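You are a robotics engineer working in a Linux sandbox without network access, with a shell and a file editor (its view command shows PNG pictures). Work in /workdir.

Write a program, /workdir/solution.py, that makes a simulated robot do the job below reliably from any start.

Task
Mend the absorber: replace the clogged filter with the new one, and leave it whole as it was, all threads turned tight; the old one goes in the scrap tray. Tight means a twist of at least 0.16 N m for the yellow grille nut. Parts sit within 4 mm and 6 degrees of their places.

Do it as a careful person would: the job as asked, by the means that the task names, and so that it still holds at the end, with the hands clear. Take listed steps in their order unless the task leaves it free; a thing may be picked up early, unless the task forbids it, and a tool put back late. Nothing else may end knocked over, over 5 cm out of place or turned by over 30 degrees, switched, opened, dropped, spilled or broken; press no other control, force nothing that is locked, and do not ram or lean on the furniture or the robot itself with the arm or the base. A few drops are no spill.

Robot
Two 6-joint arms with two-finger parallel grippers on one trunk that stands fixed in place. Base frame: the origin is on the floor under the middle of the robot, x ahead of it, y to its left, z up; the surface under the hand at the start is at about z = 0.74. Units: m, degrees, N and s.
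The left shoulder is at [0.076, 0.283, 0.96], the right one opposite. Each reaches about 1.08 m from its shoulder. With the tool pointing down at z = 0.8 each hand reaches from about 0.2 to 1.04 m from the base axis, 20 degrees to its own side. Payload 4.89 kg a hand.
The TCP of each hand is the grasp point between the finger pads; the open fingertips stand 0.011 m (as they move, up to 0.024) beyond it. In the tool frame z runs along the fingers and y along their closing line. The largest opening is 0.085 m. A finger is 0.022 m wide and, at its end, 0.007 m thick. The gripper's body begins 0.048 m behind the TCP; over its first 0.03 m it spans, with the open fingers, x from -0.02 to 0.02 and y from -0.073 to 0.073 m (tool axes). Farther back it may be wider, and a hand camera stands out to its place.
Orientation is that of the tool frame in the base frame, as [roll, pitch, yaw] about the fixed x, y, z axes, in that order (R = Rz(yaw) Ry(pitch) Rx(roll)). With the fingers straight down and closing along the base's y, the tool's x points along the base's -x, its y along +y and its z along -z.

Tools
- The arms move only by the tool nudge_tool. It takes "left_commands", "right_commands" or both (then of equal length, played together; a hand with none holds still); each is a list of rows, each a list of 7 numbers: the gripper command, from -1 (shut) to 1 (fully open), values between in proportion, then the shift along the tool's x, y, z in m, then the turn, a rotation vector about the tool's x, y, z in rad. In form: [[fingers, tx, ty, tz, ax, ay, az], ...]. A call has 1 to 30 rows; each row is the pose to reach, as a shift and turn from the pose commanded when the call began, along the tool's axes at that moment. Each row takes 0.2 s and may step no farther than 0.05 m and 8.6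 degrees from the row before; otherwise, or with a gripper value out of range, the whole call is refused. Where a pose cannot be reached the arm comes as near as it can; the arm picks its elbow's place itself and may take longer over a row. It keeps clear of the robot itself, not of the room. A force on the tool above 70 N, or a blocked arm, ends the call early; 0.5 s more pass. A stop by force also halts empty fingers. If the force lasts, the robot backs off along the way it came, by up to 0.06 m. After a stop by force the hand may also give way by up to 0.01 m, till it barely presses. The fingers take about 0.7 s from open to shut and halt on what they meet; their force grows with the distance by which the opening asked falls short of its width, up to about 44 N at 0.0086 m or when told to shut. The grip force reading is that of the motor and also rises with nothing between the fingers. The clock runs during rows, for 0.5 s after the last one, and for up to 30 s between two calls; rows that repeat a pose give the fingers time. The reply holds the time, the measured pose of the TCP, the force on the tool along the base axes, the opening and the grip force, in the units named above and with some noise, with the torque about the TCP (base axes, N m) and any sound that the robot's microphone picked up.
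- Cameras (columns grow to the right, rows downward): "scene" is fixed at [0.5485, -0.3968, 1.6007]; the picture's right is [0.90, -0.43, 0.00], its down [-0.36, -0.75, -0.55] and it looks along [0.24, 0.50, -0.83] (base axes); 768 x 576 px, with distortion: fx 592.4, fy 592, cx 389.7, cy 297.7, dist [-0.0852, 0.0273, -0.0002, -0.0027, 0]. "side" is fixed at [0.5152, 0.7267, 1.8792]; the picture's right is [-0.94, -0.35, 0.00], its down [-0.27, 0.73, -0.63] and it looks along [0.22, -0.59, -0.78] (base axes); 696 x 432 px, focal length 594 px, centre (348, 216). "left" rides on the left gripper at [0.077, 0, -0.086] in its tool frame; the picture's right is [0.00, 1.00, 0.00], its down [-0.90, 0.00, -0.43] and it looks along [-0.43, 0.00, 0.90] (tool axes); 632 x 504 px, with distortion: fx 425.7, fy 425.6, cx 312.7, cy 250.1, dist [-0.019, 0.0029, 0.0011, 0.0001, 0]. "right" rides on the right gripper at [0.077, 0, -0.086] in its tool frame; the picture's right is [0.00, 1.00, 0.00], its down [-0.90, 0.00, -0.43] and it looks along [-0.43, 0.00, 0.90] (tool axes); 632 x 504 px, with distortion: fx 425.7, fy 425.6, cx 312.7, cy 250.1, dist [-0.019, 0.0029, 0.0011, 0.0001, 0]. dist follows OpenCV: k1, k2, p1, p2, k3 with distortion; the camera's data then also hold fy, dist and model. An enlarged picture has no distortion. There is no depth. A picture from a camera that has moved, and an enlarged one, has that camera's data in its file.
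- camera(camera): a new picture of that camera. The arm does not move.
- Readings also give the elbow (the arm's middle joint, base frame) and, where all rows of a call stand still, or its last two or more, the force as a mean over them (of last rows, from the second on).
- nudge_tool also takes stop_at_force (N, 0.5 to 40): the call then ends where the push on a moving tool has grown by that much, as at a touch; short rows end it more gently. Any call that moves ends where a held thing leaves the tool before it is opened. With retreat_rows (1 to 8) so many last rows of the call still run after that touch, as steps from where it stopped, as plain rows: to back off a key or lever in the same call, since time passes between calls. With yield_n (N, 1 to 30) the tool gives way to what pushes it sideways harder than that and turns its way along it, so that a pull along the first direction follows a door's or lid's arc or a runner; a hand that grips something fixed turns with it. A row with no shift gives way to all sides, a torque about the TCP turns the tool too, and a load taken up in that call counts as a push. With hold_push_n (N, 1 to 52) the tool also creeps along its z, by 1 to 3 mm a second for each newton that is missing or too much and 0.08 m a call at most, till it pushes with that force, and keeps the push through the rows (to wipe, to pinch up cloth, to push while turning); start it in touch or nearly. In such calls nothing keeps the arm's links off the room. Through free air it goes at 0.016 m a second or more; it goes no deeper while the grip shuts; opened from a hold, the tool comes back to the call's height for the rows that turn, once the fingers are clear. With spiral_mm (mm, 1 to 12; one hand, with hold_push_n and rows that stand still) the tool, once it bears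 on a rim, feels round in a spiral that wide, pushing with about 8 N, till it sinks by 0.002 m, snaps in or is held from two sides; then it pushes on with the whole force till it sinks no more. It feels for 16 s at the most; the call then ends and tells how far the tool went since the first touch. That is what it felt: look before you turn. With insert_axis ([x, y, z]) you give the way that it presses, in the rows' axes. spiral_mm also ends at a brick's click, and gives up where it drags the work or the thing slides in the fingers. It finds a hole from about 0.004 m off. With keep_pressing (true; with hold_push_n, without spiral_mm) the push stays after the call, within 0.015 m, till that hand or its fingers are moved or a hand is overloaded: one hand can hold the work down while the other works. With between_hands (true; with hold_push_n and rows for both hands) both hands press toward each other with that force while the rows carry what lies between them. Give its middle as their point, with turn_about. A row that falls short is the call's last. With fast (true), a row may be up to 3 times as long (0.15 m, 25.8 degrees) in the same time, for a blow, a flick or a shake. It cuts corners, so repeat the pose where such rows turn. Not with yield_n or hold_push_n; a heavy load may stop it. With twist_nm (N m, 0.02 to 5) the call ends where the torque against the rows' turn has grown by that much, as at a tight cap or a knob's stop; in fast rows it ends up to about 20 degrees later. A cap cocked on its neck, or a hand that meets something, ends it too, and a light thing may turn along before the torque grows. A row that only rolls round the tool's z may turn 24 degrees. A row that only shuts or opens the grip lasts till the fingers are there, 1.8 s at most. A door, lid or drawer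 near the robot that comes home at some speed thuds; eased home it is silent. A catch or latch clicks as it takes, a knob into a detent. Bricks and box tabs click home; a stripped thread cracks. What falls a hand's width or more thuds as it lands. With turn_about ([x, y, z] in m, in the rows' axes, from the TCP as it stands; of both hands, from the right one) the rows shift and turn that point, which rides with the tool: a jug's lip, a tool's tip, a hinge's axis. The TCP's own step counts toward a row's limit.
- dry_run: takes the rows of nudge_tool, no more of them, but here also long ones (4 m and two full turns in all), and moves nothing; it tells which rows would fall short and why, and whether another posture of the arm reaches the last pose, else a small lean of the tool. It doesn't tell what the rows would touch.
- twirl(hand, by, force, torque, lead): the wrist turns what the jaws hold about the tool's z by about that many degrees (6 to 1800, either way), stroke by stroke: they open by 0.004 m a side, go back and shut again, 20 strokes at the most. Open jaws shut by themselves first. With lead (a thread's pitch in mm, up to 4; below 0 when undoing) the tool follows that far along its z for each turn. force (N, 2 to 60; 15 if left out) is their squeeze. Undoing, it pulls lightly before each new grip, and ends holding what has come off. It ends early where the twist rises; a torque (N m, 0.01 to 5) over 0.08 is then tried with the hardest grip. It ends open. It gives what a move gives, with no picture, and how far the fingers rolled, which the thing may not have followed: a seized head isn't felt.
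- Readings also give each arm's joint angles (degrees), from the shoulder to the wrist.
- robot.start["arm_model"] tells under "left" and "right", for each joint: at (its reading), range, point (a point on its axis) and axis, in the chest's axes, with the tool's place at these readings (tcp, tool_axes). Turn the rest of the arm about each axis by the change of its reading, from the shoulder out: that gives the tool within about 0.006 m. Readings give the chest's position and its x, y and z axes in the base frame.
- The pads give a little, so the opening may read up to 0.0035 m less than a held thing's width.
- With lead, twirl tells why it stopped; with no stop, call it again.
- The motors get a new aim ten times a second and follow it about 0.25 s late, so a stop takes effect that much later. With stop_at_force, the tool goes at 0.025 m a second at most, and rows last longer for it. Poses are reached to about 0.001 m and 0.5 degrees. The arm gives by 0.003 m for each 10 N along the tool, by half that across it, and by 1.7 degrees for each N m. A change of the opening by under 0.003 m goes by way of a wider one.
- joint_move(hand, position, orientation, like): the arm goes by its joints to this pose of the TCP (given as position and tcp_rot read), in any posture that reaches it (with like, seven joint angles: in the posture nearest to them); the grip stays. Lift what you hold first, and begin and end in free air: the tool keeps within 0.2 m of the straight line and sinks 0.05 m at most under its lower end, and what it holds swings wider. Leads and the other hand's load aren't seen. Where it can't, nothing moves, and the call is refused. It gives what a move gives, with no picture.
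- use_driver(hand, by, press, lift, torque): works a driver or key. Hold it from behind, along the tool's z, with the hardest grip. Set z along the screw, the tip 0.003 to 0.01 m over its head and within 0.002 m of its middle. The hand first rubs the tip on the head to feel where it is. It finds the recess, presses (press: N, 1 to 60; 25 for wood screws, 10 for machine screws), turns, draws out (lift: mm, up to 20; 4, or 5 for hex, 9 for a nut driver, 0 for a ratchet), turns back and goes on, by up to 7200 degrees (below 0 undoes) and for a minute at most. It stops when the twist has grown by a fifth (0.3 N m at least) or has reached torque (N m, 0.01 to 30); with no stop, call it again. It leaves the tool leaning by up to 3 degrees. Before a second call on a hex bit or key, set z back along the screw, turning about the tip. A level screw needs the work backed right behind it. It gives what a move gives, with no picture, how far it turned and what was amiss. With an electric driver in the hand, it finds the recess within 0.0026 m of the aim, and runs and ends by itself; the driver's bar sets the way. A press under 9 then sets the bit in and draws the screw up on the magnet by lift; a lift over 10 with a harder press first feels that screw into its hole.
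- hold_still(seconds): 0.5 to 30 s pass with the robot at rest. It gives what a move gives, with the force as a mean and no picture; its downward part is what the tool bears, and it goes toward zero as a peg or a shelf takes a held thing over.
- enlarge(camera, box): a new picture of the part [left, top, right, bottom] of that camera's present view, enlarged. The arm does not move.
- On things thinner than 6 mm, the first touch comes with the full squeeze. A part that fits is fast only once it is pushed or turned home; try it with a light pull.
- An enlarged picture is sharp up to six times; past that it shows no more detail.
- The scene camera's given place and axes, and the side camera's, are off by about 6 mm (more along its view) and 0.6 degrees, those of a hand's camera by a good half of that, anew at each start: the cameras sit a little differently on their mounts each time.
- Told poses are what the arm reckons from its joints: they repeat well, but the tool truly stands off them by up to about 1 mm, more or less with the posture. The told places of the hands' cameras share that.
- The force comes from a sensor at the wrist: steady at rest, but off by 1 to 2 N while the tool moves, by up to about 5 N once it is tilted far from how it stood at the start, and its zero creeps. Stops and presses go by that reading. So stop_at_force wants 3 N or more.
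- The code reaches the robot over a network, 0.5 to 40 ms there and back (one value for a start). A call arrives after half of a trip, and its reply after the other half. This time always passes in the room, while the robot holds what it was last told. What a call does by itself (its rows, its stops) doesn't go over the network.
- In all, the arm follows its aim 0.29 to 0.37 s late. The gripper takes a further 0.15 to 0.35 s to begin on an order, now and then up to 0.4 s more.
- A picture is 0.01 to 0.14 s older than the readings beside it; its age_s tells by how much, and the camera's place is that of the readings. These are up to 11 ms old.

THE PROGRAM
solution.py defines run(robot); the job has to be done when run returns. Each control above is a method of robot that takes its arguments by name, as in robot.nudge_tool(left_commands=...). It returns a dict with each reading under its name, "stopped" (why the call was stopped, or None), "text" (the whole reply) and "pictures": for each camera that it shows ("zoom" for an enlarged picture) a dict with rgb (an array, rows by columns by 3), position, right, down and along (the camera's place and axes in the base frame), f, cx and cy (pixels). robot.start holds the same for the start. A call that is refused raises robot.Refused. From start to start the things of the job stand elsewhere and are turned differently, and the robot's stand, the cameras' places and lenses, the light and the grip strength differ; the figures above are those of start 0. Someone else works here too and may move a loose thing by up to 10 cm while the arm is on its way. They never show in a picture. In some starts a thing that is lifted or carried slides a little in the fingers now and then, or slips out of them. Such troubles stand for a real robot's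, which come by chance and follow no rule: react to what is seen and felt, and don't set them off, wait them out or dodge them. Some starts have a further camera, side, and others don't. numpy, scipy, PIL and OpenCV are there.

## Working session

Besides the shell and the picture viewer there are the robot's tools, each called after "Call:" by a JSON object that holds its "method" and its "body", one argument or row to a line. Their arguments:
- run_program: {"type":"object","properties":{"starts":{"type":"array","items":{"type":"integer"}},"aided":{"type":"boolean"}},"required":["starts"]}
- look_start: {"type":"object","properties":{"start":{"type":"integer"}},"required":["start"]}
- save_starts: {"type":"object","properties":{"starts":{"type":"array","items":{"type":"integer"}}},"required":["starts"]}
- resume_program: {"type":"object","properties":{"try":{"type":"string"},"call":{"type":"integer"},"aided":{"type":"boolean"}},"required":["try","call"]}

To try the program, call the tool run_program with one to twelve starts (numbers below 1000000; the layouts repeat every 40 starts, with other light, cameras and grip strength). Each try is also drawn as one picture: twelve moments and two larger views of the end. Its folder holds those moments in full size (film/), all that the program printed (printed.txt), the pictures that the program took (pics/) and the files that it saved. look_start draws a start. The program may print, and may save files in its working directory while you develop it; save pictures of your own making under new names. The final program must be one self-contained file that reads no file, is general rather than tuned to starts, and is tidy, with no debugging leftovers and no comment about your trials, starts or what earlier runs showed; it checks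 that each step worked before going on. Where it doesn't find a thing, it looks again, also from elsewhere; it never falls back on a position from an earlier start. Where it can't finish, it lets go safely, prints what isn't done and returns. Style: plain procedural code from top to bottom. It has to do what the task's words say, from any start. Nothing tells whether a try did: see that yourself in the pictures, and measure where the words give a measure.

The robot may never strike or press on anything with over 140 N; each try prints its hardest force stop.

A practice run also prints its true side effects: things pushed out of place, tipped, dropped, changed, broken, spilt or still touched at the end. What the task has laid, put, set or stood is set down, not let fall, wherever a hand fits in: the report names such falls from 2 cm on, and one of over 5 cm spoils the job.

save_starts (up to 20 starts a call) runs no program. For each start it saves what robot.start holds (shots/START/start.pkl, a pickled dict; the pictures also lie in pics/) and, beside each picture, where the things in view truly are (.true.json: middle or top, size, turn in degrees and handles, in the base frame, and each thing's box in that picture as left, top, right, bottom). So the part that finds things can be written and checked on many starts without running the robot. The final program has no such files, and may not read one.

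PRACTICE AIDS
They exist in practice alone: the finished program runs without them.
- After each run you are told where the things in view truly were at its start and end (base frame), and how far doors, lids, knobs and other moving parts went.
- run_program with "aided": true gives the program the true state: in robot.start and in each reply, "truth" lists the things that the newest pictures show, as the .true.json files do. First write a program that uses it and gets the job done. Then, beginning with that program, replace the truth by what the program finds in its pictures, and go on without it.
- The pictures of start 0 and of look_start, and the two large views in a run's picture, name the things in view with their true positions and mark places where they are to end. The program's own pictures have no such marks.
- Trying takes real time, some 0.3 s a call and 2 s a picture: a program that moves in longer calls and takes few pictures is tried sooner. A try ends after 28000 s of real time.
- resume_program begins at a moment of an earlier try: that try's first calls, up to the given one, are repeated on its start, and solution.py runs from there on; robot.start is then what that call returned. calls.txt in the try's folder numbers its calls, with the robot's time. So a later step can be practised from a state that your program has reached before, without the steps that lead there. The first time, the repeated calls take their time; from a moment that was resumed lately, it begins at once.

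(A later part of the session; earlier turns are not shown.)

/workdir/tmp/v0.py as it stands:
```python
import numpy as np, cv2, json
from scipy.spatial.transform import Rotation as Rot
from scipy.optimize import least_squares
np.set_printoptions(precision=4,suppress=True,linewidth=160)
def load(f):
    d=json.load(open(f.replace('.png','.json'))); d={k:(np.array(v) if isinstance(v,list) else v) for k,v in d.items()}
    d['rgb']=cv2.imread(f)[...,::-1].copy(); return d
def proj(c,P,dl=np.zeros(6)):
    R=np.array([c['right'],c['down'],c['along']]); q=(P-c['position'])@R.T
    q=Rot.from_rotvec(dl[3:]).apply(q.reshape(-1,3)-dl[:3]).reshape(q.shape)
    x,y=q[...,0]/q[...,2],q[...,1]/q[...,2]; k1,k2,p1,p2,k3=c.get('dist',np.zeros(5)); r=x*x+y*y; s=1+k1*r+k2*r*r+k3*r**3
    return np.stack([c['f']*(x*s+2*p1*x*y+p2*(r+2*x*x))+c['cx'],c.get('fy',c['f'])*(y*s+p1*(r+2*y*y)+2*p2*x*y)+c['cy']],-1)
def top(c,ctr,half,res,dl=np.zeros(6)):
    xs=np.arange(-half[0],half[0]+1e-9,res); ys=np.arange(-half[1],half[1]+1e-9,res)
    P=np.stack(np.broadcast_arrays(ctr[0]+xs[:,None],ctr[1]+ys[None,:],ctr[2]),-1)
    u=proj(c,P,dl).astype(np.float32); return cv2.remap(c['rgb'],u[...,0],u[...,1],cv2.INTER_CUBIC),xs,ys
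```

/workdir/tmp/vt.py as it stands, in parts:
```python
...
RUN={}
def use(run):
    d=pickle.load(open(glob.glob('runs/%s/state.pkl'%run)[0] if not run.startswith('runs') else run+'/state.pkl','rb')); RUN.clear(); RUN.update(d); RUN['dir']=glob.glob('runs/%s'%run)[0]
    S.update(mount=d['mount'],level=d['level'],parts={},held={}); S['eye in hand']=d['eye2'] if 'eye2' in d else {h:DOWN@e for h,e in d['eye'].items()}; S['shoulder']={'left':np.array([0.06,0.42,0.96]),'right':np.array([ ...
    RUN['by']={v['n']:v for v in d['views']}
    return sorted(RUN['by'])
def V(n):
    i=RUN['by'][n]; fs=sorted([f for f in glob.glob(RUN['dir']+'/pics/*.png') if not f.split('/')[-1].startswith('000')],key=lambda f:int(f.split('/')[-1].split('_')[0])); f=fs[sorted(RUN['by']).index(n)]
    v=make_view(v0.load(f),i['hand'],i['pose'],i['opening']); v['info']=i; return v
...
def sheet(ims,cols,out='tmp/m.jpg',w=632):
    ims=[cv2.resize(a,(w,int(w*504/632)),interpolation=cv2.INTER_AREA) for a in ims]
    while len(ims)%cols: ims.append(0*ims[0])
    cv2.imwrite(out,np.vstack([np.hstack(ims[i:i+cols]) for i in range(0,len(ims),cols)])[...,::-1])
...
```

```bash
cd /workdir; python tmp/dig.py '020*' | cut -c1-1500
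```

```text
020_start2 Lnut mat @41 n53 (-0.0,-0.2,0.0|1.) ; Rnut mat @94 n52 (1.1,-0.2,0.0|1.) ; grille mat @146 n13 l (-0.1,-0.2,0.4|0.98) ; dust mat @159 n13 l (-0.0,-0.3,1.1|0.98) ; clogged tray @172 n21 r (0.3,0.0,0.3|0.84) lowclogged:0.68 ; new H @193 n22 r (-0.4,-0.2,-0.1|0.93) ; dust H @215 n19 l (-1.0,-0.3,0.7|0.92) ; grille H @234 n12 l !!244 pick the grille did not come up with the fingers ; grille H @246 n19 l (-0.9,-0.6,0.7|0.92) ; Rnut H @265 n9 l !!272 pick the fingers shut to 0.0000 m, which is not the right nut ; Rnut H @274 n73 l (0.6,-0.1,0.0|1.) T0.4 ; Lnut H @347 n19 l (-2.8,-0.2,0.0|0.8) !!358 start_thread the left nut has slid in the fingers (-0.1,-0.3,0.0|0.82) ; Lnut H @366 n66 l (0.9,-0.1,0.0|0.92) T0.38
020_start7 Lnut mat @40 n53 (0.2,-0.1,0.0|0.81) ; Rnut mat @93 n52 (0.6,-0.1,0.0|0.78) ; grille mat @145 n13 l (0.7,-0.2,0.3|0.99) ; dust mat @158 n13 l (0.1,-0.1,0.3|1.) ; clogged tray @171 n19 l (-3.3,0.1,0.6|0.87) ; new H @190 n23 r/15 (-0.5,0.1,0.2|0.87) ; dust H @213 n19 l (0.9,-0.1,-0.1|0.96) ; grille H @232 n19 l (0.0,-0.3,0.5|0.97) ; Rnut H @251 n69 l (0.0,-0.1,0.0|1.) T0.37 ; Lnut H @320 n68 l (-0.9,-0.0,0.0|1.) T0.33
020_start10 Lnut mat @39 n53 (0.9,-0.3,0.0|0.81) ; Rnut mat @92 n52 (-1.0,-0.3,0.0|0.98) ; grille mat @144 n14 l (0.3,-0.3,0.2|1.) ; dust mat @158 n13 l (-0.3,-0.3,0.7|1.) ; clogged tray @171 n22 r/5 (-1.8,-0.4,1.0|0.9) ; new H @193 n11 r/5 !!202 pick the fingers shut to 0.0000 m, which is not the new filter ; new H @204 n21 r/5 (-0.1,-0.5,0.7|0.9) ; dust H @225 n19 l (-0.7,-0.3,0.7|0.97) ; grille H @244 n19 l (-0.3,-0.2,0.1|0.98) ; Rnut H @263 n68 r (0.1,-0.2,0.0|0.96) T0.37 ; Lnut H @331 n71 l (0.5,-0.2,0.0|0.81) T0.38
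020_start11 Lnut mat @39 n51 (1.1,0.1,0.0|0.74) ; Rnut mat @90 n52 (1.5,0.1,0.0|0.73) ; grille mat @142 n11 l stop151:left hand): the held thing left the tool !!151 put the grille has slipped out of the fingers ; grille mat @153 n39 NONE NONE NONE NONE NONE lowgrille:0.54 NONE NONE NONE NONE NONE lowgrille:0.56 NONE lowgrille:0.54 NONE NONE !!192 locate the grille is not to be seen ; grille mat @192 n41 NONE NONE NONE NONE NONE lowgrille:0.41 NONE NONE lowgrille:0.56 NONE NONE NONE lowgrille:0.46 NONE lowgrille:0.53 NONE NONE ; grille mat @233 n43 NONE NONE NONE NONE NONE lowgrille:0.43 NONE NONE lowgrille:0.56 NONE lowgrille:0.44 NONE NONE lowgrille:0.56 NONE lowgrille:0.54 NONE NONE ; grille mat @276 n43 NONE NONE NONE NONE NONE lowgrille:0.46 NONE NONE lowgrille:0.54 NONE lowgrille:0.55 NONE NONE lowgrille:0.55 NONE lowgrille:0.53 NONE NONE ; grille mat @319 n39 NONE NONE NONE NONE NONE NONE NONE lowgrille:0.55 NONE NONE NONE lowgrille:0.54 NONE lowgrille:0.54 NONE NONE ; grille mat @358 n43 NONE NONE NONE NONE NONE lowgrille:0.51 NONE NONE lowgrille:0.54 NONE lowgrille:0.45 NONE NONE lowgrille:0.55 NONE lowgrille:0.54 NONE NONE ; grille mat @401 n42 NONE NONE NONE NONE NONE lowgrille:0.41 NONE NONE lowgrille:0.56 NONE NONE NONE lowgrille:0.54 NONE lowgrille:0.54 NONE NONE
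020_start17 Lnut mat @40 n52 (0.0,-0.0,0.0|0.81) ; Rnut mat @92 n52 (1.3,0.0,0.0|0.75) ; grille mat @144 n13 l (0.2,0.2,0.1|0.99) ; dust mat @157 n13 l (-0.2,-0.0,0.3|1.) ; clogged tray @170 n19 l (-3.0,0.0,0.0|0.92) ; new H @189 n16 noplan lwall/30 (-0.3,1.2,0.1|0.79) ; new H @205 n20 l (0.2,0.2,0.3|0.94) ; dust H @225 n19 l (-0.8,-0.0,0.9|0.96) ; grille H @244 n19 l (-0.1,0.2,-0.7|0.97) ; Rnut H @263 n74 l (0.7,0.0,0.0|1.) Tx T0.31 ; Lnut H @337 n71 l (0.5,-0.1,0.0|1.) T0.3
020_start20 Lnut mat @39 n51 (-0.3,0.7,0.0|0.96) ; Rnut mat @90 n52 (0.6,0.7,0.0|0.88) ; grille mat @142 n13 l (-0.2,0.7,0.0|1.) ; dust mat @155 n13 l (-0.3,0.6,-6.3|1.) ; clogged tray @168 n13 l stop179:eft hand): the held thing left the tool !!179 put the clogged filter has slipped out of the fingers ; clogged tray @181 n45 NONE NONE NONE lowclogged:0.53 NONE lowclogged:0.49 NONE NONE lowclogged:0.48 NONE lowclogged:0.51 NONE NONE NONE lowclogged:0.58 NONE NONE NONE !!226 locate the clogged filter is not to be seen ; clogged tray @226 n43 NONE NONE NONE lowclogged:0.5 NONE NONE NONE lowclogged:0.49 NONE lowclogged:0.49 NONE NONE NONE lowclogged:0.55 NONE NONE NONE ; clogged tray @269 n45 NONE NONE NONE lowclogged:0.55 NONE lowclogged:0.49 NONE NONE lowclogged:0.5 NONE lowclogged:0.54 NONE NONE NONE lowclogged:0.58 NONE NONE NONE ; clogged tray @314 n43 NONE NONE NONE lowclogged:0.54 NONE lowclogged:0.49 NONE NONE lowclogged:0.48 NONE NONE NONE NONE lowclogged:0.56 NONE NONE NONE ; clogged tray @357 n43 NONE NONE NONE lowclogged:0.53 NONE lowclogged:0.49 NONE NONE lowclogged:0.49 NONE NONE NONE NONE lowclogged:0.57 NONE NONE NONE ; clogged tray @400 n43 NONE NONE NONE lowclogged:0.53 NONE NONE NONE lowclogged:0.48 NONE lowclogged:0.51 NONE NONE NONE lowclogged:0.56 NONE NONE NONE ; clogged tray @443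 n46 NONE NONE NONE lowclogged:0.53 NONE lowclogged:0.48 NONE NONE lowclogged:0.49 NONE lowclogged:0.49 NONE NONE NONE lowclogged:0.56 NONE NONE NONE
020_start21 Lnut mat @39 n51 (1.7,0.1,0.0|0.72) ; Rnut mat @90 n52 (0.1,0.2,0.0|1.) ; grille mat @142 n13 l (-0.4,0.2,-4.2|1.) ; dust mat @155 n13 l (-0.1,0.1,0.5|0.98) ; clogged tray @168 n19 l (1.9,0.1,0.9|0.84) lowclogged:0.72 ; new H @187 n14 noplan l/25 (0.1,-0.2,0.5|0.8) ; new H @201 n13 l stop212:left hand): the held thing left the tool !!212 put the new filter has slipped out of the fingers ; new H @214 n86 l NONE lowhousing:0.56 NONE lowhousing:0.76 lowhousing:0.72 (-0.1,0.5,0.5|0.92) (0.0,0.0,0.0|0.87) (0.0,-0.1,0.0|0.88) (0.0,0.1,0.0|0.88) (0.0,0.0,-0.1|0.88) (0.1,-0.1,0.1|0.95) ; new H @300 n11 l !!309 pick the fingers shut to 0.0029 m, which is not the new filter ; new H @311 n20 l (-0.2,0.5,-1.8|0.93) ; dust H @331 n13 l stop342:left hand): the held thing left the tool !!342 put the dust filter has slipped out of the fingers ; dust H @344 n19 lowdust:0.73 l (-0.7,0.2,0.0|0.94) ; grille H @363 n19 l (-0.4,0.3,0.1|0.98) ; Rnut H @382 n67 l (0.9,0.2,0.0|0.98) T0.29 ; Lnut H @449 n71 l (0.8,0.1,0.0|0.75) T0.36
020_start22 Lnut mat @39 n51 (0.7,0.1,0.0|0.74) ; Rnut mat @90 n52 (0.4,0.2,0.0|0.83) ; grille mat @142 n13 l (0.0,0.2,-0.4|1.) ; dust mat @155 n13 l (0.1,0.2,-0.6|0.99) ; clogged tray @168 n19 l (-3.7,0.3,0.4|0.93) ; new H @187 n20 l/15 (-0.2,-0.1,0.0|0.84) ; dust H @207 n11 l !!216 pick the fingers shut to 0.0030 m, which is not the dust filter ; dust H @218 n19 l (-0.3,0.2,0.4|0.95) ; grille H @237 n19 l (-0.1,0.2,0.1|1.) ; Rnut H @256 n65 l (0.7,-0.0,0.0|0.98) T0.32 ; Lnut H @321 n70 l (-0.5,0.1,0.0|1.) T0.31
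020_start25 Lnut mat @40 n53 (-1.3,0.3,0.0|1.) ; Rnut mat @93 n52 (0.4,0.3,0.0|0.98) ; grille mat @145 n13 l (0.2,0.3,-0.3|1.) ; dust mat @158 n13 l (-0.2,0.3,-2.9|1.) ; clogged tray @171 n19 l (-1.9,0.2,-6.5|0.92) ; new H @190 n78 l/15 (-0.4,0.0,0.1|0.81) (-0.4,0.0,-1.1|0.74) (9.2,0.2,7.0|0.82) (2.8,0.2,2.1|0.85) (-12.1,0.1,1.3|0.93) ; dust H @268 n19 l (-0.0,0.3,0.4|0.96) ; grille H @287 n11 l !!296 pick the fingers shut to 0.0000 m, which is not the grille ; grille H @298 n19 l (0.1,0.3,0.3|0.97) ; Rnut H @317 n67 l (-0.3,0.3,0.0|1.) T0.33 ; Lnut H @384 n19 l (3.0,0.2,0.0|0.69) !!395 start_thread the left nut has slid in the fingers (0.1,0.1,0.0|0.69) ; Lnut H @403 n66 l (0.2,0.3,0.0|0.98) T0.34
020_start31 Lnut mat @40 n53 (0.3,-0.1,0.0|0.74) ; Rnut mat @93 n52 (0.9,-0.1,0.0|0.72) ; grille mat @145 n13 l (0.1,-0.2,0.6|1.) ; dust mat @158 n13 l (0.4,-0.1,-3.9|1.) ; clogged tray @171 n19 l/5 (-2.2,-0.1,0.5|0.95) ; new H @190 n33 r/15 (0.3,-0.1,1.0|0.87) ; dust H @223 n19 l (-0.7,-0.0,0.4|0.99) ; grille H @242 n8 l !!248 pick the grille is no longer where it was seen ; grille H @250 n19 l (-0.2,-0.2,0.1|0.97) ; Rnut H @269 n70 l (0.1,-0.3,0.0|0.94) T0.33 ; Lnut H @339 n68 l (-0.2,-0.1,0.0|0.96) T0.36
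020_start32 Lnut mat @41 n53 (0.3,-0.6,0.0|0.92) ; Rnut mat @94 n52 (0.1,0.1,0.0|0.72) ; grille mat @146 n14 l (-0.4,-0.6,0.0|1.) ; dust mat @160 n13 l (0.3,-0.6,0.3|1.) ; clogged tray @173 n21 r/10 (0.1,0.0,-0.3|0.96) ; new H @194 n22 r/10 (0.6,-0.0,0.1|0.91) ; dust H @216 n19 l (-0.0,-0.5,0.4|0.88) ; grille H @235 n19 l (0.5,-0.5,0.7|0.99) ; Rnut H @254 n20 r (2.8,0.0,0.0|0.67) !!266 start_thread the right nut has slid in the fingers (0.1,0.1,0.0|0.67) ; Rnut H @274 n68 r (-0.5,0.2,0.0|0.84) T0.32 ; Lnut H @342 n31 l (0.2,-0.5,0.0|0.98) (5.0,-0.3,0.0|0.71) !!365 start_thread the left nut has slid in the fingers (0.1,0.1,0.0|0.61) ; Lnut H @373 n67 l (0.7,-0.4,0.0|0.88) T0.32
020_start36 Lnut mat @39 n51 (0.3,-0.0,0.0|0.98) ; Rnut mat @90 n51 (0.5,-0.0,0.0|1.) ; grille mat @141 n13 l (-0.0,0.1,0.4|0.97) ; dust mat @154 n13 l (0.1,0.1,0.8|1.) ; clogged tray @167 n19 lowclogged:0.76 l (-1.8,0.0,1.1|0.97) lowclogged:0.77 ; new H @186 n20 l/15 (0.5,-0.3,0.9|0.86) lownew:0.79 ; dust H @206 n19 l (0.4,0.0,0.6|0.94) ; grille H @225 n19 l (0.1,0.3,0.5|0.93) ; Rnut H @244 n67 l (1.1,0.1,0.0|1.) T0.31 ; Lnut H @311 n73 l (0.5,-0.1,0.0|1.) T0.35
```

```bash
cd /workdir && awk '/^snapshot 142/,/^snapshot 192/' runs/020_start11/log.txt | cut -c1-230 | head -42; echo ------; awk '/^snapshot 168/,/^snapshot 226/' runs/020_start20/log.txt | cut -c1-230 | head -50
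```

```text
snapshot 142 grille mat
> locate grille
   143 t318 l n9 [0.8698 0.2204 0.9517] yaw 0.0 lean 0.1 -0.1 F[0.0, 0.1, -0.6] Tz-0.02 w0.0852 q6 5  
   144 picture left
  recognise grille r 0.12 [0.8698 0.2195 0.8314] yaw -0.0 lean 0.0 0.0 [0.98 1.  ] T[0.87, 0.22, 0.837] yaw -90.0 tilt 0 0.9s
< locate [0.8698 0.2195 0.8314] yaw -0.0 lean 0.0 0.0
  plan grille mat ('left', '[0.0000 0.0000 0.0261] yaw 90.0 lean 0.0 0.0', 0.0128, '[0.9057 0.4996 0.7564] yaw 0.1 lean 0.0 0.0')
> pick grille left
   145 t322 l n13 [0.8699 0.2190 0.9177] yaw 90.0 lean 0.0 -0.2 F[-0.1, 0.2, 0.2] Tz0.0 w0.0312 q6 95  
   146 picture left
   147 t324 l n3 [0.8698 0.2197 0.8827] yaw 89.9 lean -0.0 -0.2 F[0.5, -0.2, 0.0] Tz-0.02 w0.0312 q6 94  
   148 t326 l n9 [0.8700 0.2198 0.8574] yaw 89.9 lean -0.2 0.2 F[0.5, -0.1, 0.0] Tz0.0 w0.0312 q6 94 {'stop_at_force': 5} 
   149 t328 l n3 [0.8690 0.2192 0.8576] yaw 89.9 lean -0.2 0.3 F[0.24, -0.18, 0.31] Tz0.0 w0.0127 q6 94  
   150 t330 l n6 [0.8692 0.2195 0.8818] yaw 89.9 lean -0.2 0.3 F[0.3, 0.0, -1.3] Tz0.0 w0.0127 q6 94 {'stop_at_force': 12} 
> set_aside left
> put left [0.9057 0.4996 0.7564] yaw 0.1 lean 0.0 0.0 mat
   151 t332 l n17 [0.8956 0.4247 0.8983] yaw 89.9 lean -0.2 0.2 F[-0.1, -0.2, -0.3] Tz0.0 w0.0000 q6 80  STOP stopped in row 11 (left hand): the held thing left the tool
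! put the grille has slipped out of the fingers
! set_aside the grille has slipped out of the fingers
> let_go left
   152 t334 l n3 [0.8955 0.4227 0.8981] yaw 89.9 lean -0.2 0.2 F[0.18, 0.02, -0.23] Tz0.0 w0.0180 q6 80  
   153 t336 l n5 [0.8953 0.4229 0.9279] yaw 89.9 lean -0.2 0.2 F[0.1, -0.3, -0.6] Tz0.0 w0.0180 q6 80  
> let_go right
snapshot 153 grille mat
> locate grille
   154 t339 l n13 [0.8959 0.4238 0.9169] yaw 0.0 lean -0.4 0.1 F[0.0, 0.2, 0.1] Tz0.01 w0.0852 q6 -10  
   155 picture left
  recognise grille r 0.12 None  T[0.885, 0.326, 0.822] yaw -90.0 tilt 48 2.4s
   156 t343 l n7 [0.8955 0.4243 1.0364] yaw 0.1 lean 0.2 0.0 F[0.1, -0.2, -0.6] Tz-0.02 w0.0852 q6 -9  
   157 picture left
  recognise grille r 0.25 None  T[0.885, 0.326, 0.822] yaw -90.0 tilt 48 4.2s
   158 t351 l n13 [0.8952 0.4248 0.9565] yaw 89.9 lean -0.0 -0.1 F[0.6, -0.1, -0.4] Tz-0.01 w0.0852 q6 80  
   159 picture left
  recognise grille r 0.25 None  T[0.885, 0.326, 0.822] yaw -90.0 tilt 48 4.3s
   160 t360 l n22 [0.8954 0.4246 0.9570] yaw -82.4 lean -0.2 -0.0 F[0.1, -0.2, 0.0] Tz0.01 w0.0852 q6 -92  
   161 t361 l n2 [0.8954 0.4247 0.9557] yaw -89.8 lean 0.2 0.1 F[0.3, -0.3, 0.0] Tz0.01 w0.0852 q6 -99  
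   162 picture left
  recognise grille r 0.25 None  T[0.885, 0.326, 0.822] yaw -90.0 tilt 48 4.5s
   163 t368 l n13 [0.7197 0.1499 1.1523] yaw 0.0 lean 0.4 -0.2 F[0.3, 0.3, -0.2] Tz0.01 w0.0852 q6 12  
   164 picture left
  recognise grille r 0.4 None  T[0.885, 0.326, 0.822] yaw -90.0 tilt 48 8.1s
   165 t379 l n11 [0.5002 0.4495 1.0485] yaw -0.1 lean -0.2 0.3 F[0.1, -0.5, -0.1] Tz0.02 w0.0852 q6 -22  
------
snapshot 168 clogged filter tray
> locate tray
   169 t369 l n21 [0.8169 -0.0392 0.9169] yaw -0.1 lean 0.2 -0.1 F[0.2, -0.4, 0.7] Tz0.02 w0.0852 q6 22  
   170 picture left
  recognise tray r 0.12 [0.8382 -0.0505 0.7749] yaw 0.7 lean 0.0 0.0 [0.95 1.  ] T[0.838, -0.05, 0.756] yaw -90.0 tilt None T[0.838, -0.05, 0.763] yaw -90.0 tilt 0 0.8s
< locate [0.8382 -0.0505 0.7749] yaw 0.7 lean 0.0 0.0
> locate clogged filter
   171 t373 l n10 [0.9208 0.2200 0.9281] yaw -0.2 lean 0.0 0.3 F[-0.7, -0.2, 0.5] Tz0.03 w0.0852 q6 4  
   172 picture left
  recognise clogged filter r 0.12 [0.9203 0.2199 0.8089] yaw 0.8 lean 0.0 0.0 [0.9 1. ] T[0.92, 0.22, 0.799] yaw -90.0 tilt 0 0.9s
< locate [0.9203 0.2199 0.8089] yaw 0.8 lean 0.0 0.0
  plan clogged filter tray ('left', '[0.0000 0.0000 0.0136] yaw 0.0 lean 0.0 0.0', 0.012, '[0.8382 -0.0505 0.7749] yaw 0.7 lean 0.0 0.0')
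> pick clogged filter left
   173 t375 l n4 [0.9204 0.2197 0.8822] yaw 0.8 lean -0.2 -0.2 F[-0.2, 0.1, -0.1] Tz0.03 w0.0304 q6 5  
   174 picture left
   175 t377 l n3 [0.9209 0.2201 0.8475] yaw 0.8 lean 0.2 0.1 F[-0.5, 0.3, 0.2] Tz0.02 w0.0304 q6 5  
   176 t379 l n9 [0.9208 0.2198 0.8222] yaw 0.8 lean 0.2 0.1 F[0.0, -0.1, 0.5] Tz0.03 w0.0304 q6 5 {'stop_at_force': 5} 
   177 t381 l n3 [0.9207 0.2198 0.8223] yaw 0.8 lean -0.2 -0.2 F[-0.4, -0.32, 0.87] Tz0.03 w0.0120 q6 5  
   178 t383 l n6 [0.9215 0.2196 0.8476] yaw 0.8 lean -0.2 -0.1 F[0.0, 0.0, -1.2] Tz0.02 w0.0120 q6 5 {'stop_at_force': 12} 
> put left [0.8382 -0.0505 0.7749] yaw 0.7 lean 0.0 0.0 tray
   179 t385 l n18 [0.9036 0.1582 0.8973] yaw 0.9 lean -0.0 0.2 F[0.3, -0.1, -0.4] Tz0.01 w0.0000 q6 9  STOP stopped in row 7 (left hand): the held thing left the tool
! put the clogged filter has slipped out of the fingers
> let_go left
   180 t386 l n3 [0.9033 0.1589 0.8979] yaw 0.8 lean 0.1 0.1 F[-0.1, -0.52, 0.03] Tz0.02 w0.0180 q6 9  
   181 t388 l n5 [0.9029 0.1589 0.9281] yaw 0.8 lean 0.1 0.1 F[-0.2, -0.6, 0.2] Tz0.01 w0.0180 q6 9  
> let_go right
snapshot 181 clogged filter tray
> locate tray
   182 t390 l n7 [0.8190 -0.0394 0.9177] yaw 0.3 lean 0.1 0.1 F[0.4, 0.5, 0.5] Tz0.03 w0.0852 q6 23  
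   183 picture left
  recognise tray r 0.12 [0.8380 -0.0509 0.7749] yaw 0.6 lean 0.0 0.0 [0.95 1.  ] T[0.838, -0.05, 0.756] yaw -90.0 tilt None T[0.838, -0.05, 0.763] yaw -90.0 tilt 0 0.8s
< locate [0.8380 -0.0509 0.7749] yaw 0.6 lean 0.0 0.0
> locate clogged filter
   184 t393 l n9 [0.9045 0.1583 0.9186] yaw -0.1 lean -0.3 -0.2 F[-0.3, -0.1, 0.6] Tz0.01 w0.0852 q6 8  
   185 picture left
  recognise clogged filter r 0.12 None  T[0.92, 0.22, 0.799] yaw -90.0 tilt 0 2.4s
   186 t397 l n5 [0.8630 0.1704 1.0507] yaw -0.1 lean 0.3 -0.0 F[0.0, -0.3, 0.2] Tz0.0 w0.0852 q6 8  
   187 picture left
  recognise clogged filter r 0.25 None  T[0.92, 0.22, 0.799] yaw -90.0 tilt 0 2.9s
   188 t403 l n13 [0.8923 0.1611 0.9706] yaw 89.9 lean 0.0 0.1 F[0.3, -0.3, 0.4] Tz0.02 w0.0852 q6 98  
   189 picture left
  recognise clogged filter r 0.25 None  T[0.92, 0.22, 0.799] yaw -90.0 tilt 0 4.9s
   190 t411 l n22 [0.8931 0.1617 0.9708] yaw -82.1 lean -0.1 0.1 F[0.7, -0.1, -0.1] Tz0.0 w0.0852 q6 -74  
   191 t412 l n2 [0.8924 0.1614 0.9710] yaw -90.0 lean -0.0 -0.0 F[-0.4, 0.2, 0.0] Tz0.01 w0.0852 q6 -82  
   192 picture left
  recognise clogged filter r 0.25 [0.9160 0.2227 0.8459] yaw 0.8 lean 0.0 0.0 [0.53 0.7 ] T[0.92, 0.22, 0.799] yaw -90.0 tilt 0 3.3s
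   193 t419 l n13 [0.9104 0.2245 0.9661] yaw -0.2 lean -0.1 -0.1 F[-0.2, -0.5, -0.5] Tz0.02 w0.0852 q6 4  
   194 picture left
  recognise clogged filter r 0.12 None  T[0.92, 0.22, 0.799] yaw -90.0 tilt 0 2.1s
   195 t423 l n8 [0.7202 0.1488 1.1521] yaw 0.2 lean -0.1 -0.3 F[-0.5, 0.0, 0.2] Tz0.01 w0.0852 q6 12  
```

```bash
cd /workdir && cat > tmp/q1.py <<'E'
exec(open('tmp/vt.py').read())
ims=[]
ns=use('020_start11'); k=[n for n in ns if n>150][:4]; print(k); ims+=[V(n)['rgb'] for n in k[:3]]
print([t for t in RUN['by'][k[0]]['truth'] if 'grille' in t['name'] or 'housing' in t['name']])
ns=use('020_start20'); k=[n for n in ns if n>179][:4]; print(k); ims+=[V(n)['rgb'] for n in k[:3]]
print([t for t in RUN['by'][k[0]]['truth'] if 'filter' in t['name'] or 'housing' in t['name']])
sheet(ims,3)
E
python tmp/q1.py
```

```text
[155, 157, 159, 162]
[{'name': 'blue grille', 'centre': [0.885, 0.326, 0.822], 'size': [0.17, 0.126, 0.02], 'yaw': -90.0, 'tilt': 48, 'foot_top_z': [0.752, 0.891]}, {'name': 'yellow grille nut', 'centre': [0.738, 0.259, 0.76], 'size': [0.028, 0.028, 0.016], 'yaw': 60.0, 'tilt': 0, 'foot_top_z': [0.752, 0.768]}, {'name': 'yellow grille nut', 'centre': [0.737, 0.175, 0.76], 'size': [0.028, 0.028, 0.016], 'yaw': 73.0, 'tilt': 0, 'foot_top_z': [0.752, 0.768]}, {'name': 'absorber housing', 'centre': [0.87, 0.22, 0.795], 'size': [0.176, 0.136, 0.085], 'yaw': -90.0, 'tilt': 0, 'foot_top_z': [0.752, 0.837]}]
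[183, 185, 187, 189]
[{'name': 'new filter', 'centre': [1.005, 0.025, 0.761], 'size': [0.11, 0.11, 0.018], 'yaw': -90.0, 'tilt': 0, 'foot_top_z': [0.752, 0.77]}, {'name': 'white dust filter', 'centre': [0.821, 0.57, 0.761], 'size': [0.11, 0.11, 0.018], 'yaw': -90.0, 'tilt': 0, 'foot_top_z': [0.752, 0.77]}, {'name': 'absorber housing', 'centre': [0.92, 0.22, 0.795], 'size': [0.176, 0.136, 0.085], 'yaw': -90.0, 'tilt': 0, 'foot_top_z': [0.752, 0.837]}]
```

View /workdir/tmp/m.jpg

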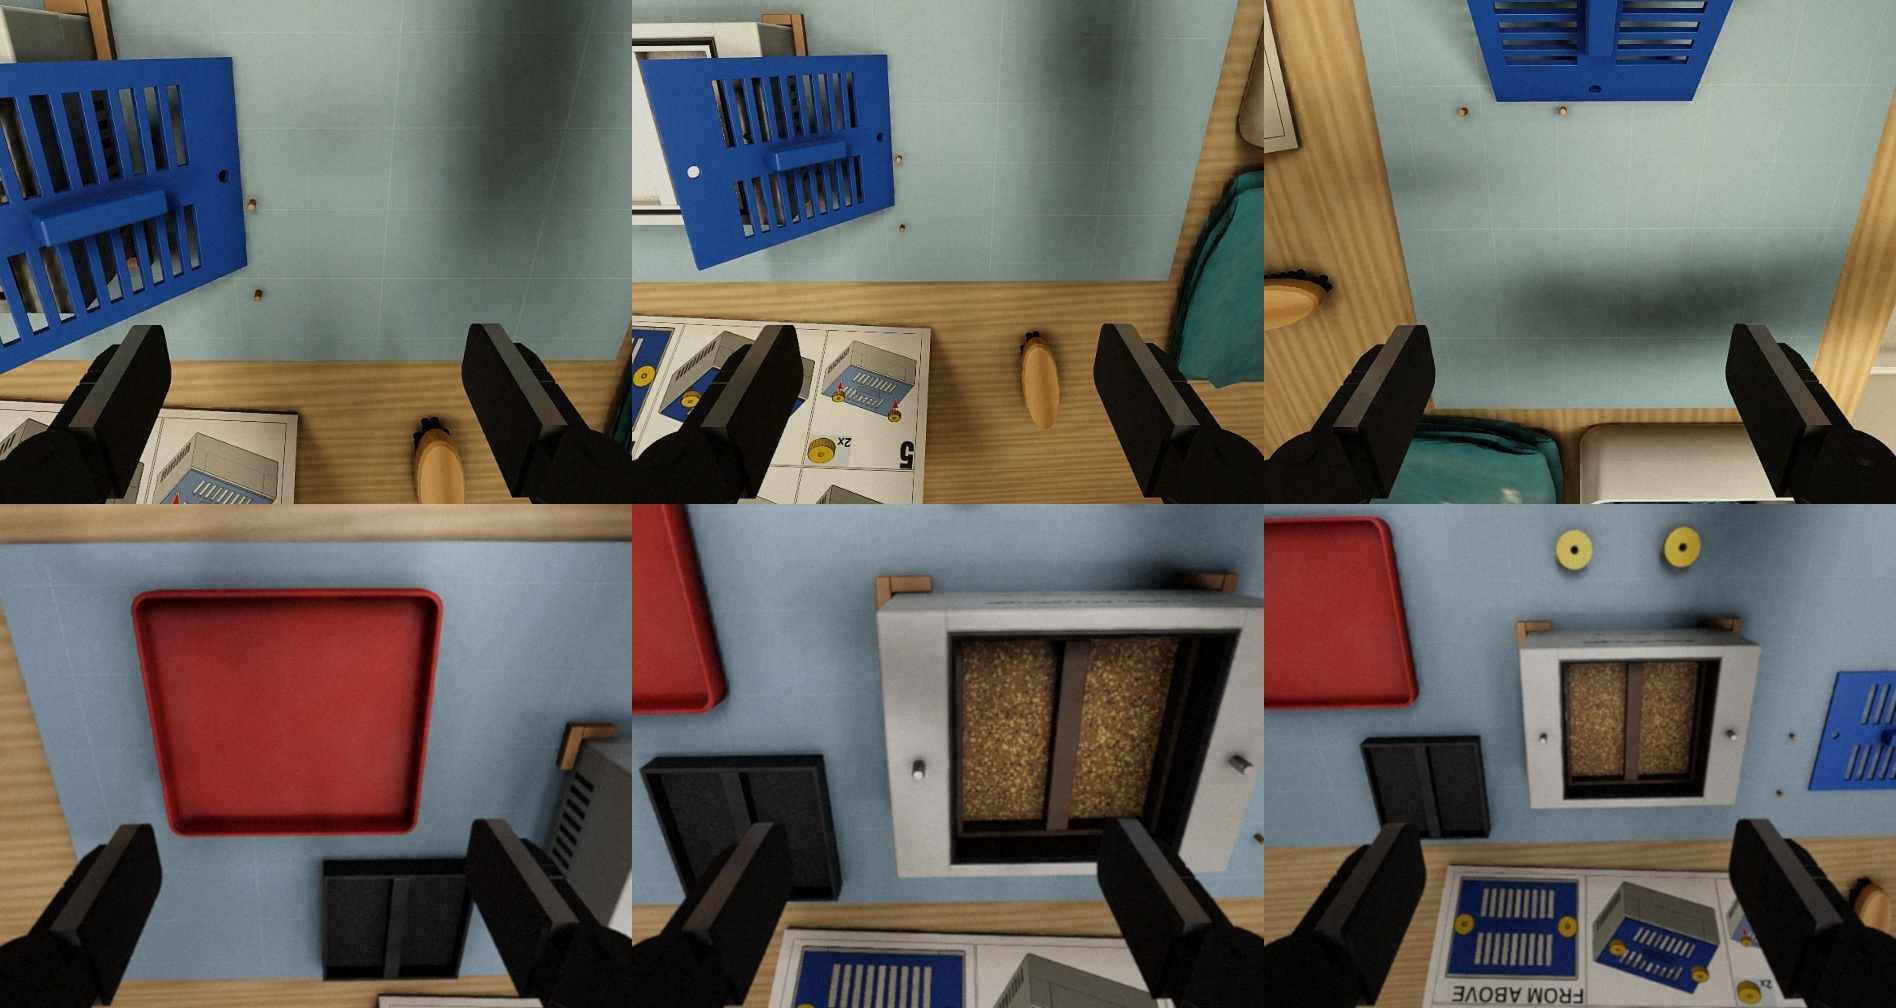

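```bash
cd /workdir && f(){ awk "/^snapshot $2 /,/^snapshot $3 /" runs/020_start$1/log.txt | grep -v '^> \|^< loc\|agreement' | sed -e "s/{'stop_at_force': \([0-9]*\)}/f\1/" -e 's/STOP stopped in row \([0-9]*\) ([a-z ]*): /STOP r\1 /' -e 's/; the commanded.*//' -e 's/ Tz[-0-9.]*//' -e 's/ q6 [-0-9]*//' | cut -c1-170; }; f 21 201 311 | head -78
```

```text
snapshot 201 new filter housing
   202 t439 l n9 [0.8252 0.3791 0.9176] yaw 0.1 lean 0.1 0.3 F[0.3, 0.2, -0.4] w0.0852  
   203 picture left
  recognise new filter r 0.12 [0.8240 0.3797 0.7705] yaw 0.4 lean 0.0 0.0 [1. 1.] T[0.824, 0.38, 0.761] yaw -90.0 tilt 0 0.9s
  plan new filter housing ('left', '[0.0000 0.0000 0.0136] yaw 0.0 lean 0.0 0.0', 0.012, '[0.9198 0.2196 0.8085] yaw 0.0 lean 0.0 0.0')
   204 t442 l n6 [0.9151 0.2201 0.9478] yaw -0.4 lean -0.1 0.0 F[0.8, 0.3, -0.4] w0.0852  
   205 picture left
  recognise housing r 0.12 [0.9198 0.2197 0.8275] yaw 0.1 lean 0.0 0.0 [0.99 1.  ] T[0.92, 0.22, 0.795] yaw -90.0 tilt 0 1.1s
   206 t446 l n9 [0.8233 0.3794 0.8438] yaw 0.5 lean -0.0 -0.0 F[0.5, 0.1, -0.4] w0.0304  
   207 picture left
   208 t447 l n3 [0.8240 0.3798 0.8097] yaw 0.5 lean -0.0 -0.0 F[0.7, 0.0, -0.2] w0.0304  
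   209 t449 l n9 [0.8239 0.3798 0.7842] yaw 0.5 lean -0.0 -0.0 F[0.8, -0.1, -0.2] w0.0304 f5 
   210 t451 l n3 [0.8238 0.3798 0.7842] yaw 0.5 lean -0.0 -0.0 F[0.81, 0.08, -0.01] w0.0120  
   211 t453 l n6 [0.8236 0.3799 0.8086] yaw 0.5 lean -0.0 -0.0 F[0.8, -0.1, -1.3] w0.0120 f12 
   212 t456 l n14 [0.9138 0.2293 0.8998] yaw -0.0 lean 0.1 0.1 F[0.8, -0.1, 0.0] w0.0000  STOP r13 the held thing left the tool
! put the new filter has slipped out of the fingers
   213 t458 l n3 [0.9138 0.2313 0.8991] yaw -0.0 lean 0.1 0.1 F[1.0, 0.14, -0.4] w0.0180  
   214 t459 l n5 [0.9136 0.2312 0.9295] yaw -0.0 lean 0.1 0.1 F[0.6, 0.6, -0.8] w0.0180  
snapshot 214 new filter housing
   215 t461 l n2 [0.9138 0.2293 0.9169] yaw -0.0 lean 0.1 0.3 F[0.5, 0.5, -0.3] w0.0852  
   216 picture left
  recognise new filter r 0.12 [0.9112 0.2321 0.8455] yaw 3.4 lean 0.0 0.0 [0.99 1.  ] T[0.911, 0.232, 0.836] yaw -87.0 tilt 0 1.5s
  plan new filter housing ('left', '[0.0000 0.0000 0.0136] yaw 0.0 lean 0.0 0.0', 0.012, '[0.9198 0.2197 0.8085] yaw 0.1 lean 0.0 0.0')
   217 t464 l n3 [0.9158 0.2209 0.9482] yaw 0.0 lean 0.1 -0.5 F[1.1, 0.4, -0.2] w0.0852  
   218 picture left
  recognise housing r 0.12 None  T[0.92, 0.22, 0.795] yaw -90.0 tilt 0 1.2s
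   219 t467 l n6 [0.8521 0.2351 1.1069] yaw -0.0 lean 0.1 0.1 F[1.0, 0.0, -0.4] w0.0852  
   220 picture left
  recognise housing r 0.25 [0.9200 0.2198 0.8275] yaw 0.0 lean 0.0 0.0 [0.56 1.  ] T[0.92, 0.22, 0.795] yaw -90.0 tilt 0 1.3s
   221 t470 l n6 [0.9155 0.2207 0.9480] yaw 0.5 lean -0.2 0.2 F[1.3, 0.6, 0.0] w0.0852  
   222 picture left
  recognise housing r 0.12 None  T[0.92, 0.22, 0.795] yaw -90.0 tilt 0 1.2s
   223 t474 l n13 [0.8891 0.2268 1.0268] yaw 89.7 lean -0.0 -0.4 F[1.0, 0.5, -0.7] w0.0852  
   224 picture left
  recognise housing r 0.25 [0.9174 0.2369 0.8275] yaw 3.4 lean 0.0 0.0 [0.76 1.  ] T[0.92, 0.22, 0.795] yaw -90.0 tilt 0 1.4s
   225 t479 l n13 [0.9161 0.2366 0.9473] yaw 0.2 lean 0.1 0.3 F[1.1, 0.4, -0.7] w0.0852  
   226 picture left
  recognise housing r 0.12 [0.9157 0.2333 0.8275] yaw 3.4 lean 0.0 0.0 [0.72 1.  ] T[0.92, 0.22, 0.795] yaw -90.0 tilt 0 0.8s
   227 t481 l n3 [0.9114 0.2328 0.9197] yaw 3.2 lean -0.3 0.1 F[0.9, 0.3, -0.2] w0.0300  
   228 picture left
   229 t482 l n3 [0.9109 0.2321 0.8837] yaw 3.7 lean 0.0 -0.3 F[0.8, 0.1, -0.6] w0.0300  
   230 t485 l n9 [0.9110 0.2320 0.8592] yaw 3.2 lean 0.4 0.1 F[0.9, 0.1, -0.4] w0.0300 f5 
   231 t486 l n3 [0.9110 0.2320 0.8593] yaw 3.2 lean 0.5 0.1 F[0.61, 0.38, -0.03] w0.0120  
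   232 t488 l n6 [0.9118 0.2327 0.8844] yaw 3.2 lean 0.4 0.1 F[1.2, 0.5, -1.4] w0.0120 f12 
   233 t490 l n2 [0.9151 0.2332 0.8890] yaw 3.2 lean -0.3 0.2 F[0.6, 0.5, -1.3] w0.0120  
   234 picture left
  true in hand new filter [ 0.001  -0.0001 -0.024 ] yaw -87.0 tilt 1 nominal [0.0000 0.0000 -0.0136] yaw 0.0 lean 0.0 0.0
  nominal [0.0000 0.0000 -0.0136] yaw 0.0 lean 0.0 0.0
< in_hand [-0.0001 0.0005 -0.0131] yaw 0.0 lean -1.1 -0.3
   235 t491 l n5 [0.9159 0.2326 0.8683] yaw 3.7 lean 1.2 0.1 F[0.7, 0.2, -0.9] w0.0120 f6 
   236 t492 l n3 [0.9159 0.2327 0.8683] yaw 3.7 lean 1.2 0.2 F[0.84, 0.34, -1.04] w0.0120  
   237 t495 l n22 [0.9159 0.2327 0.8590] yaw 3.8 lean 1.2 0.3 F[1.3, 0.3, 0.6] w0.0120 f4 STOP r8 touch
   238 t496 l n3 [0.9158 0.2327 0.8589] yaw 3.8 lean 1.2 0.4 F[1.9, 0.28, 1.83] w0.0120  
   239 t497 l n22 [0.9157 0.2326 0.8589] yaw 3.8 lean 1.2 0.5 F[1.5, 0.5, 0.8] w0.0120 f4 STOP r4 touch
   240 t498 l n3 [0.9163 0.2330 0.8588] yaw 3.8 lean 1.2 0.4 F[0.69, -0.34, 1.78] w0.0120  
   241 t500 l n22 [0.9162 0.2330 0.8588] yaw 3.8 lean 1.2 0.4 F[1.4, 0.1, 0.6] w0.0120 f4 STOP r3 touch
   242 t501 l n3 [0.9162 0.2330 0.8588] yaw 3.8 lean 1.3 0.4 F[1.08, 0.26, 1.69] w0.0120  
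   243 t502 l n22 [0.9161 0.2329 0.8588] yaw 3.6 lean 1.3 0.5 F[1.3, 0.5, 0.5] w0.0120 f4 STOP r3 touch
   244 t503 l n3 [0.9161 0.2329 0.8588] yaw 3.6 lean 1.3 0.5 F[1.28, 0.4, 1.96] w0.0120  
   245 t505 l n7 [0.9161 0.2326 0.8875] yaw 3.1 lean 0.9 0.1 F[0.6, -0.1, -1.6] w0.0120  
   246 picture left
  true in hand new filter [-0.      0.     -0.0235] yaw -87.0 tilt 1 nominal [-0.0001 0.0005 -0.0131] yaw 0.0 lean -1.1 -0.3
  nominal [-0.0001 0.0005 -0.0131] yaw 0.0 lean -1.1 -0.3
< in_hand [-0.0001 0.0005 -0.0131] yaw -0.0 lean -0.9 -0.2
   247 t507 l n4 [0.9174 0.2326 0.8688] yaw 3.7 lean 0.9 0.2 F[0.5, 0.2, -1.0] w0.0120 f6 
   248 t508 l n3 [0.9174 0.2326 0.8689] yaw 3.6 lean 0.9 0.2 F[0.48, 0.24, -1.17] w0.0120  
   249 t510 l n22 [0.9178 0.2325 0.8587] yaw 3.6 lean 1.0 0.2 F[1.2, 0.6, 0.6] w0.0120 f4 STOP r8 touch
   250 t512 l n3 [0.9177 0.2324 0.8587] yaw 3.6 lean 1.1 0.3 F[1.22, 0.21, 1.79] w0.0120  
   251 t513 l n22 [0.9176 0.2324 0.8586] yaw 3.6 lean 1.0 0.3 F[1.0, 0.4, 1.1] w0.0120 f4 STOP r3 touch
   252 t514 l n3 [0.9176 0.2324 0.8586] yaw 3.6 lean 1.1 0.3 F[1.17, 0.3, 2.04] w0.0120  
   253 t515 l n21 [0.9174 0.2324 0.8585] yaw 3.6 lean 1.0 0.3 F[0.9, -0.3, 1.2] w0.0120 f4 STOP r3 touch
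   254 t517 l n3 [0.9174 0.2324 0.8585] yaw 3.6 lean 1.0 0.3 F[1.43, 0.23, 2.1] w0.0120  
   255 t518 l n21 [0.9171 0.2325 0.8588] yaw 3.6 lean 1.0 0.3 F[1.2, 0.2, 1.5] w0.0120 f4 STOP r3 touch
   256 t519 l n3 [0.9171 0.2325 0.8588] yaw 3.6 lean 1.0 0.3 F[1.43, 0.07, 2.01] w0.0120  
   257 t521 l n7 [0.9168 0.2326 0.8870] yaw 3.1 lean 0.9 0.1 F[0.6, 0.4, -1.9] w0.0120  
   258 picture left
  true in hand new filter [ 0.0003  0.     -0.023 ] yaw -87.0 tilt 1 nominal [-0.0001 0.0005 -0.0131] yaw -0.0 lean -0.9 -0.2
  nominal [-0.0001 0.0005 -0.0131] yaw -0.0 lean -0.9 -0.2
```

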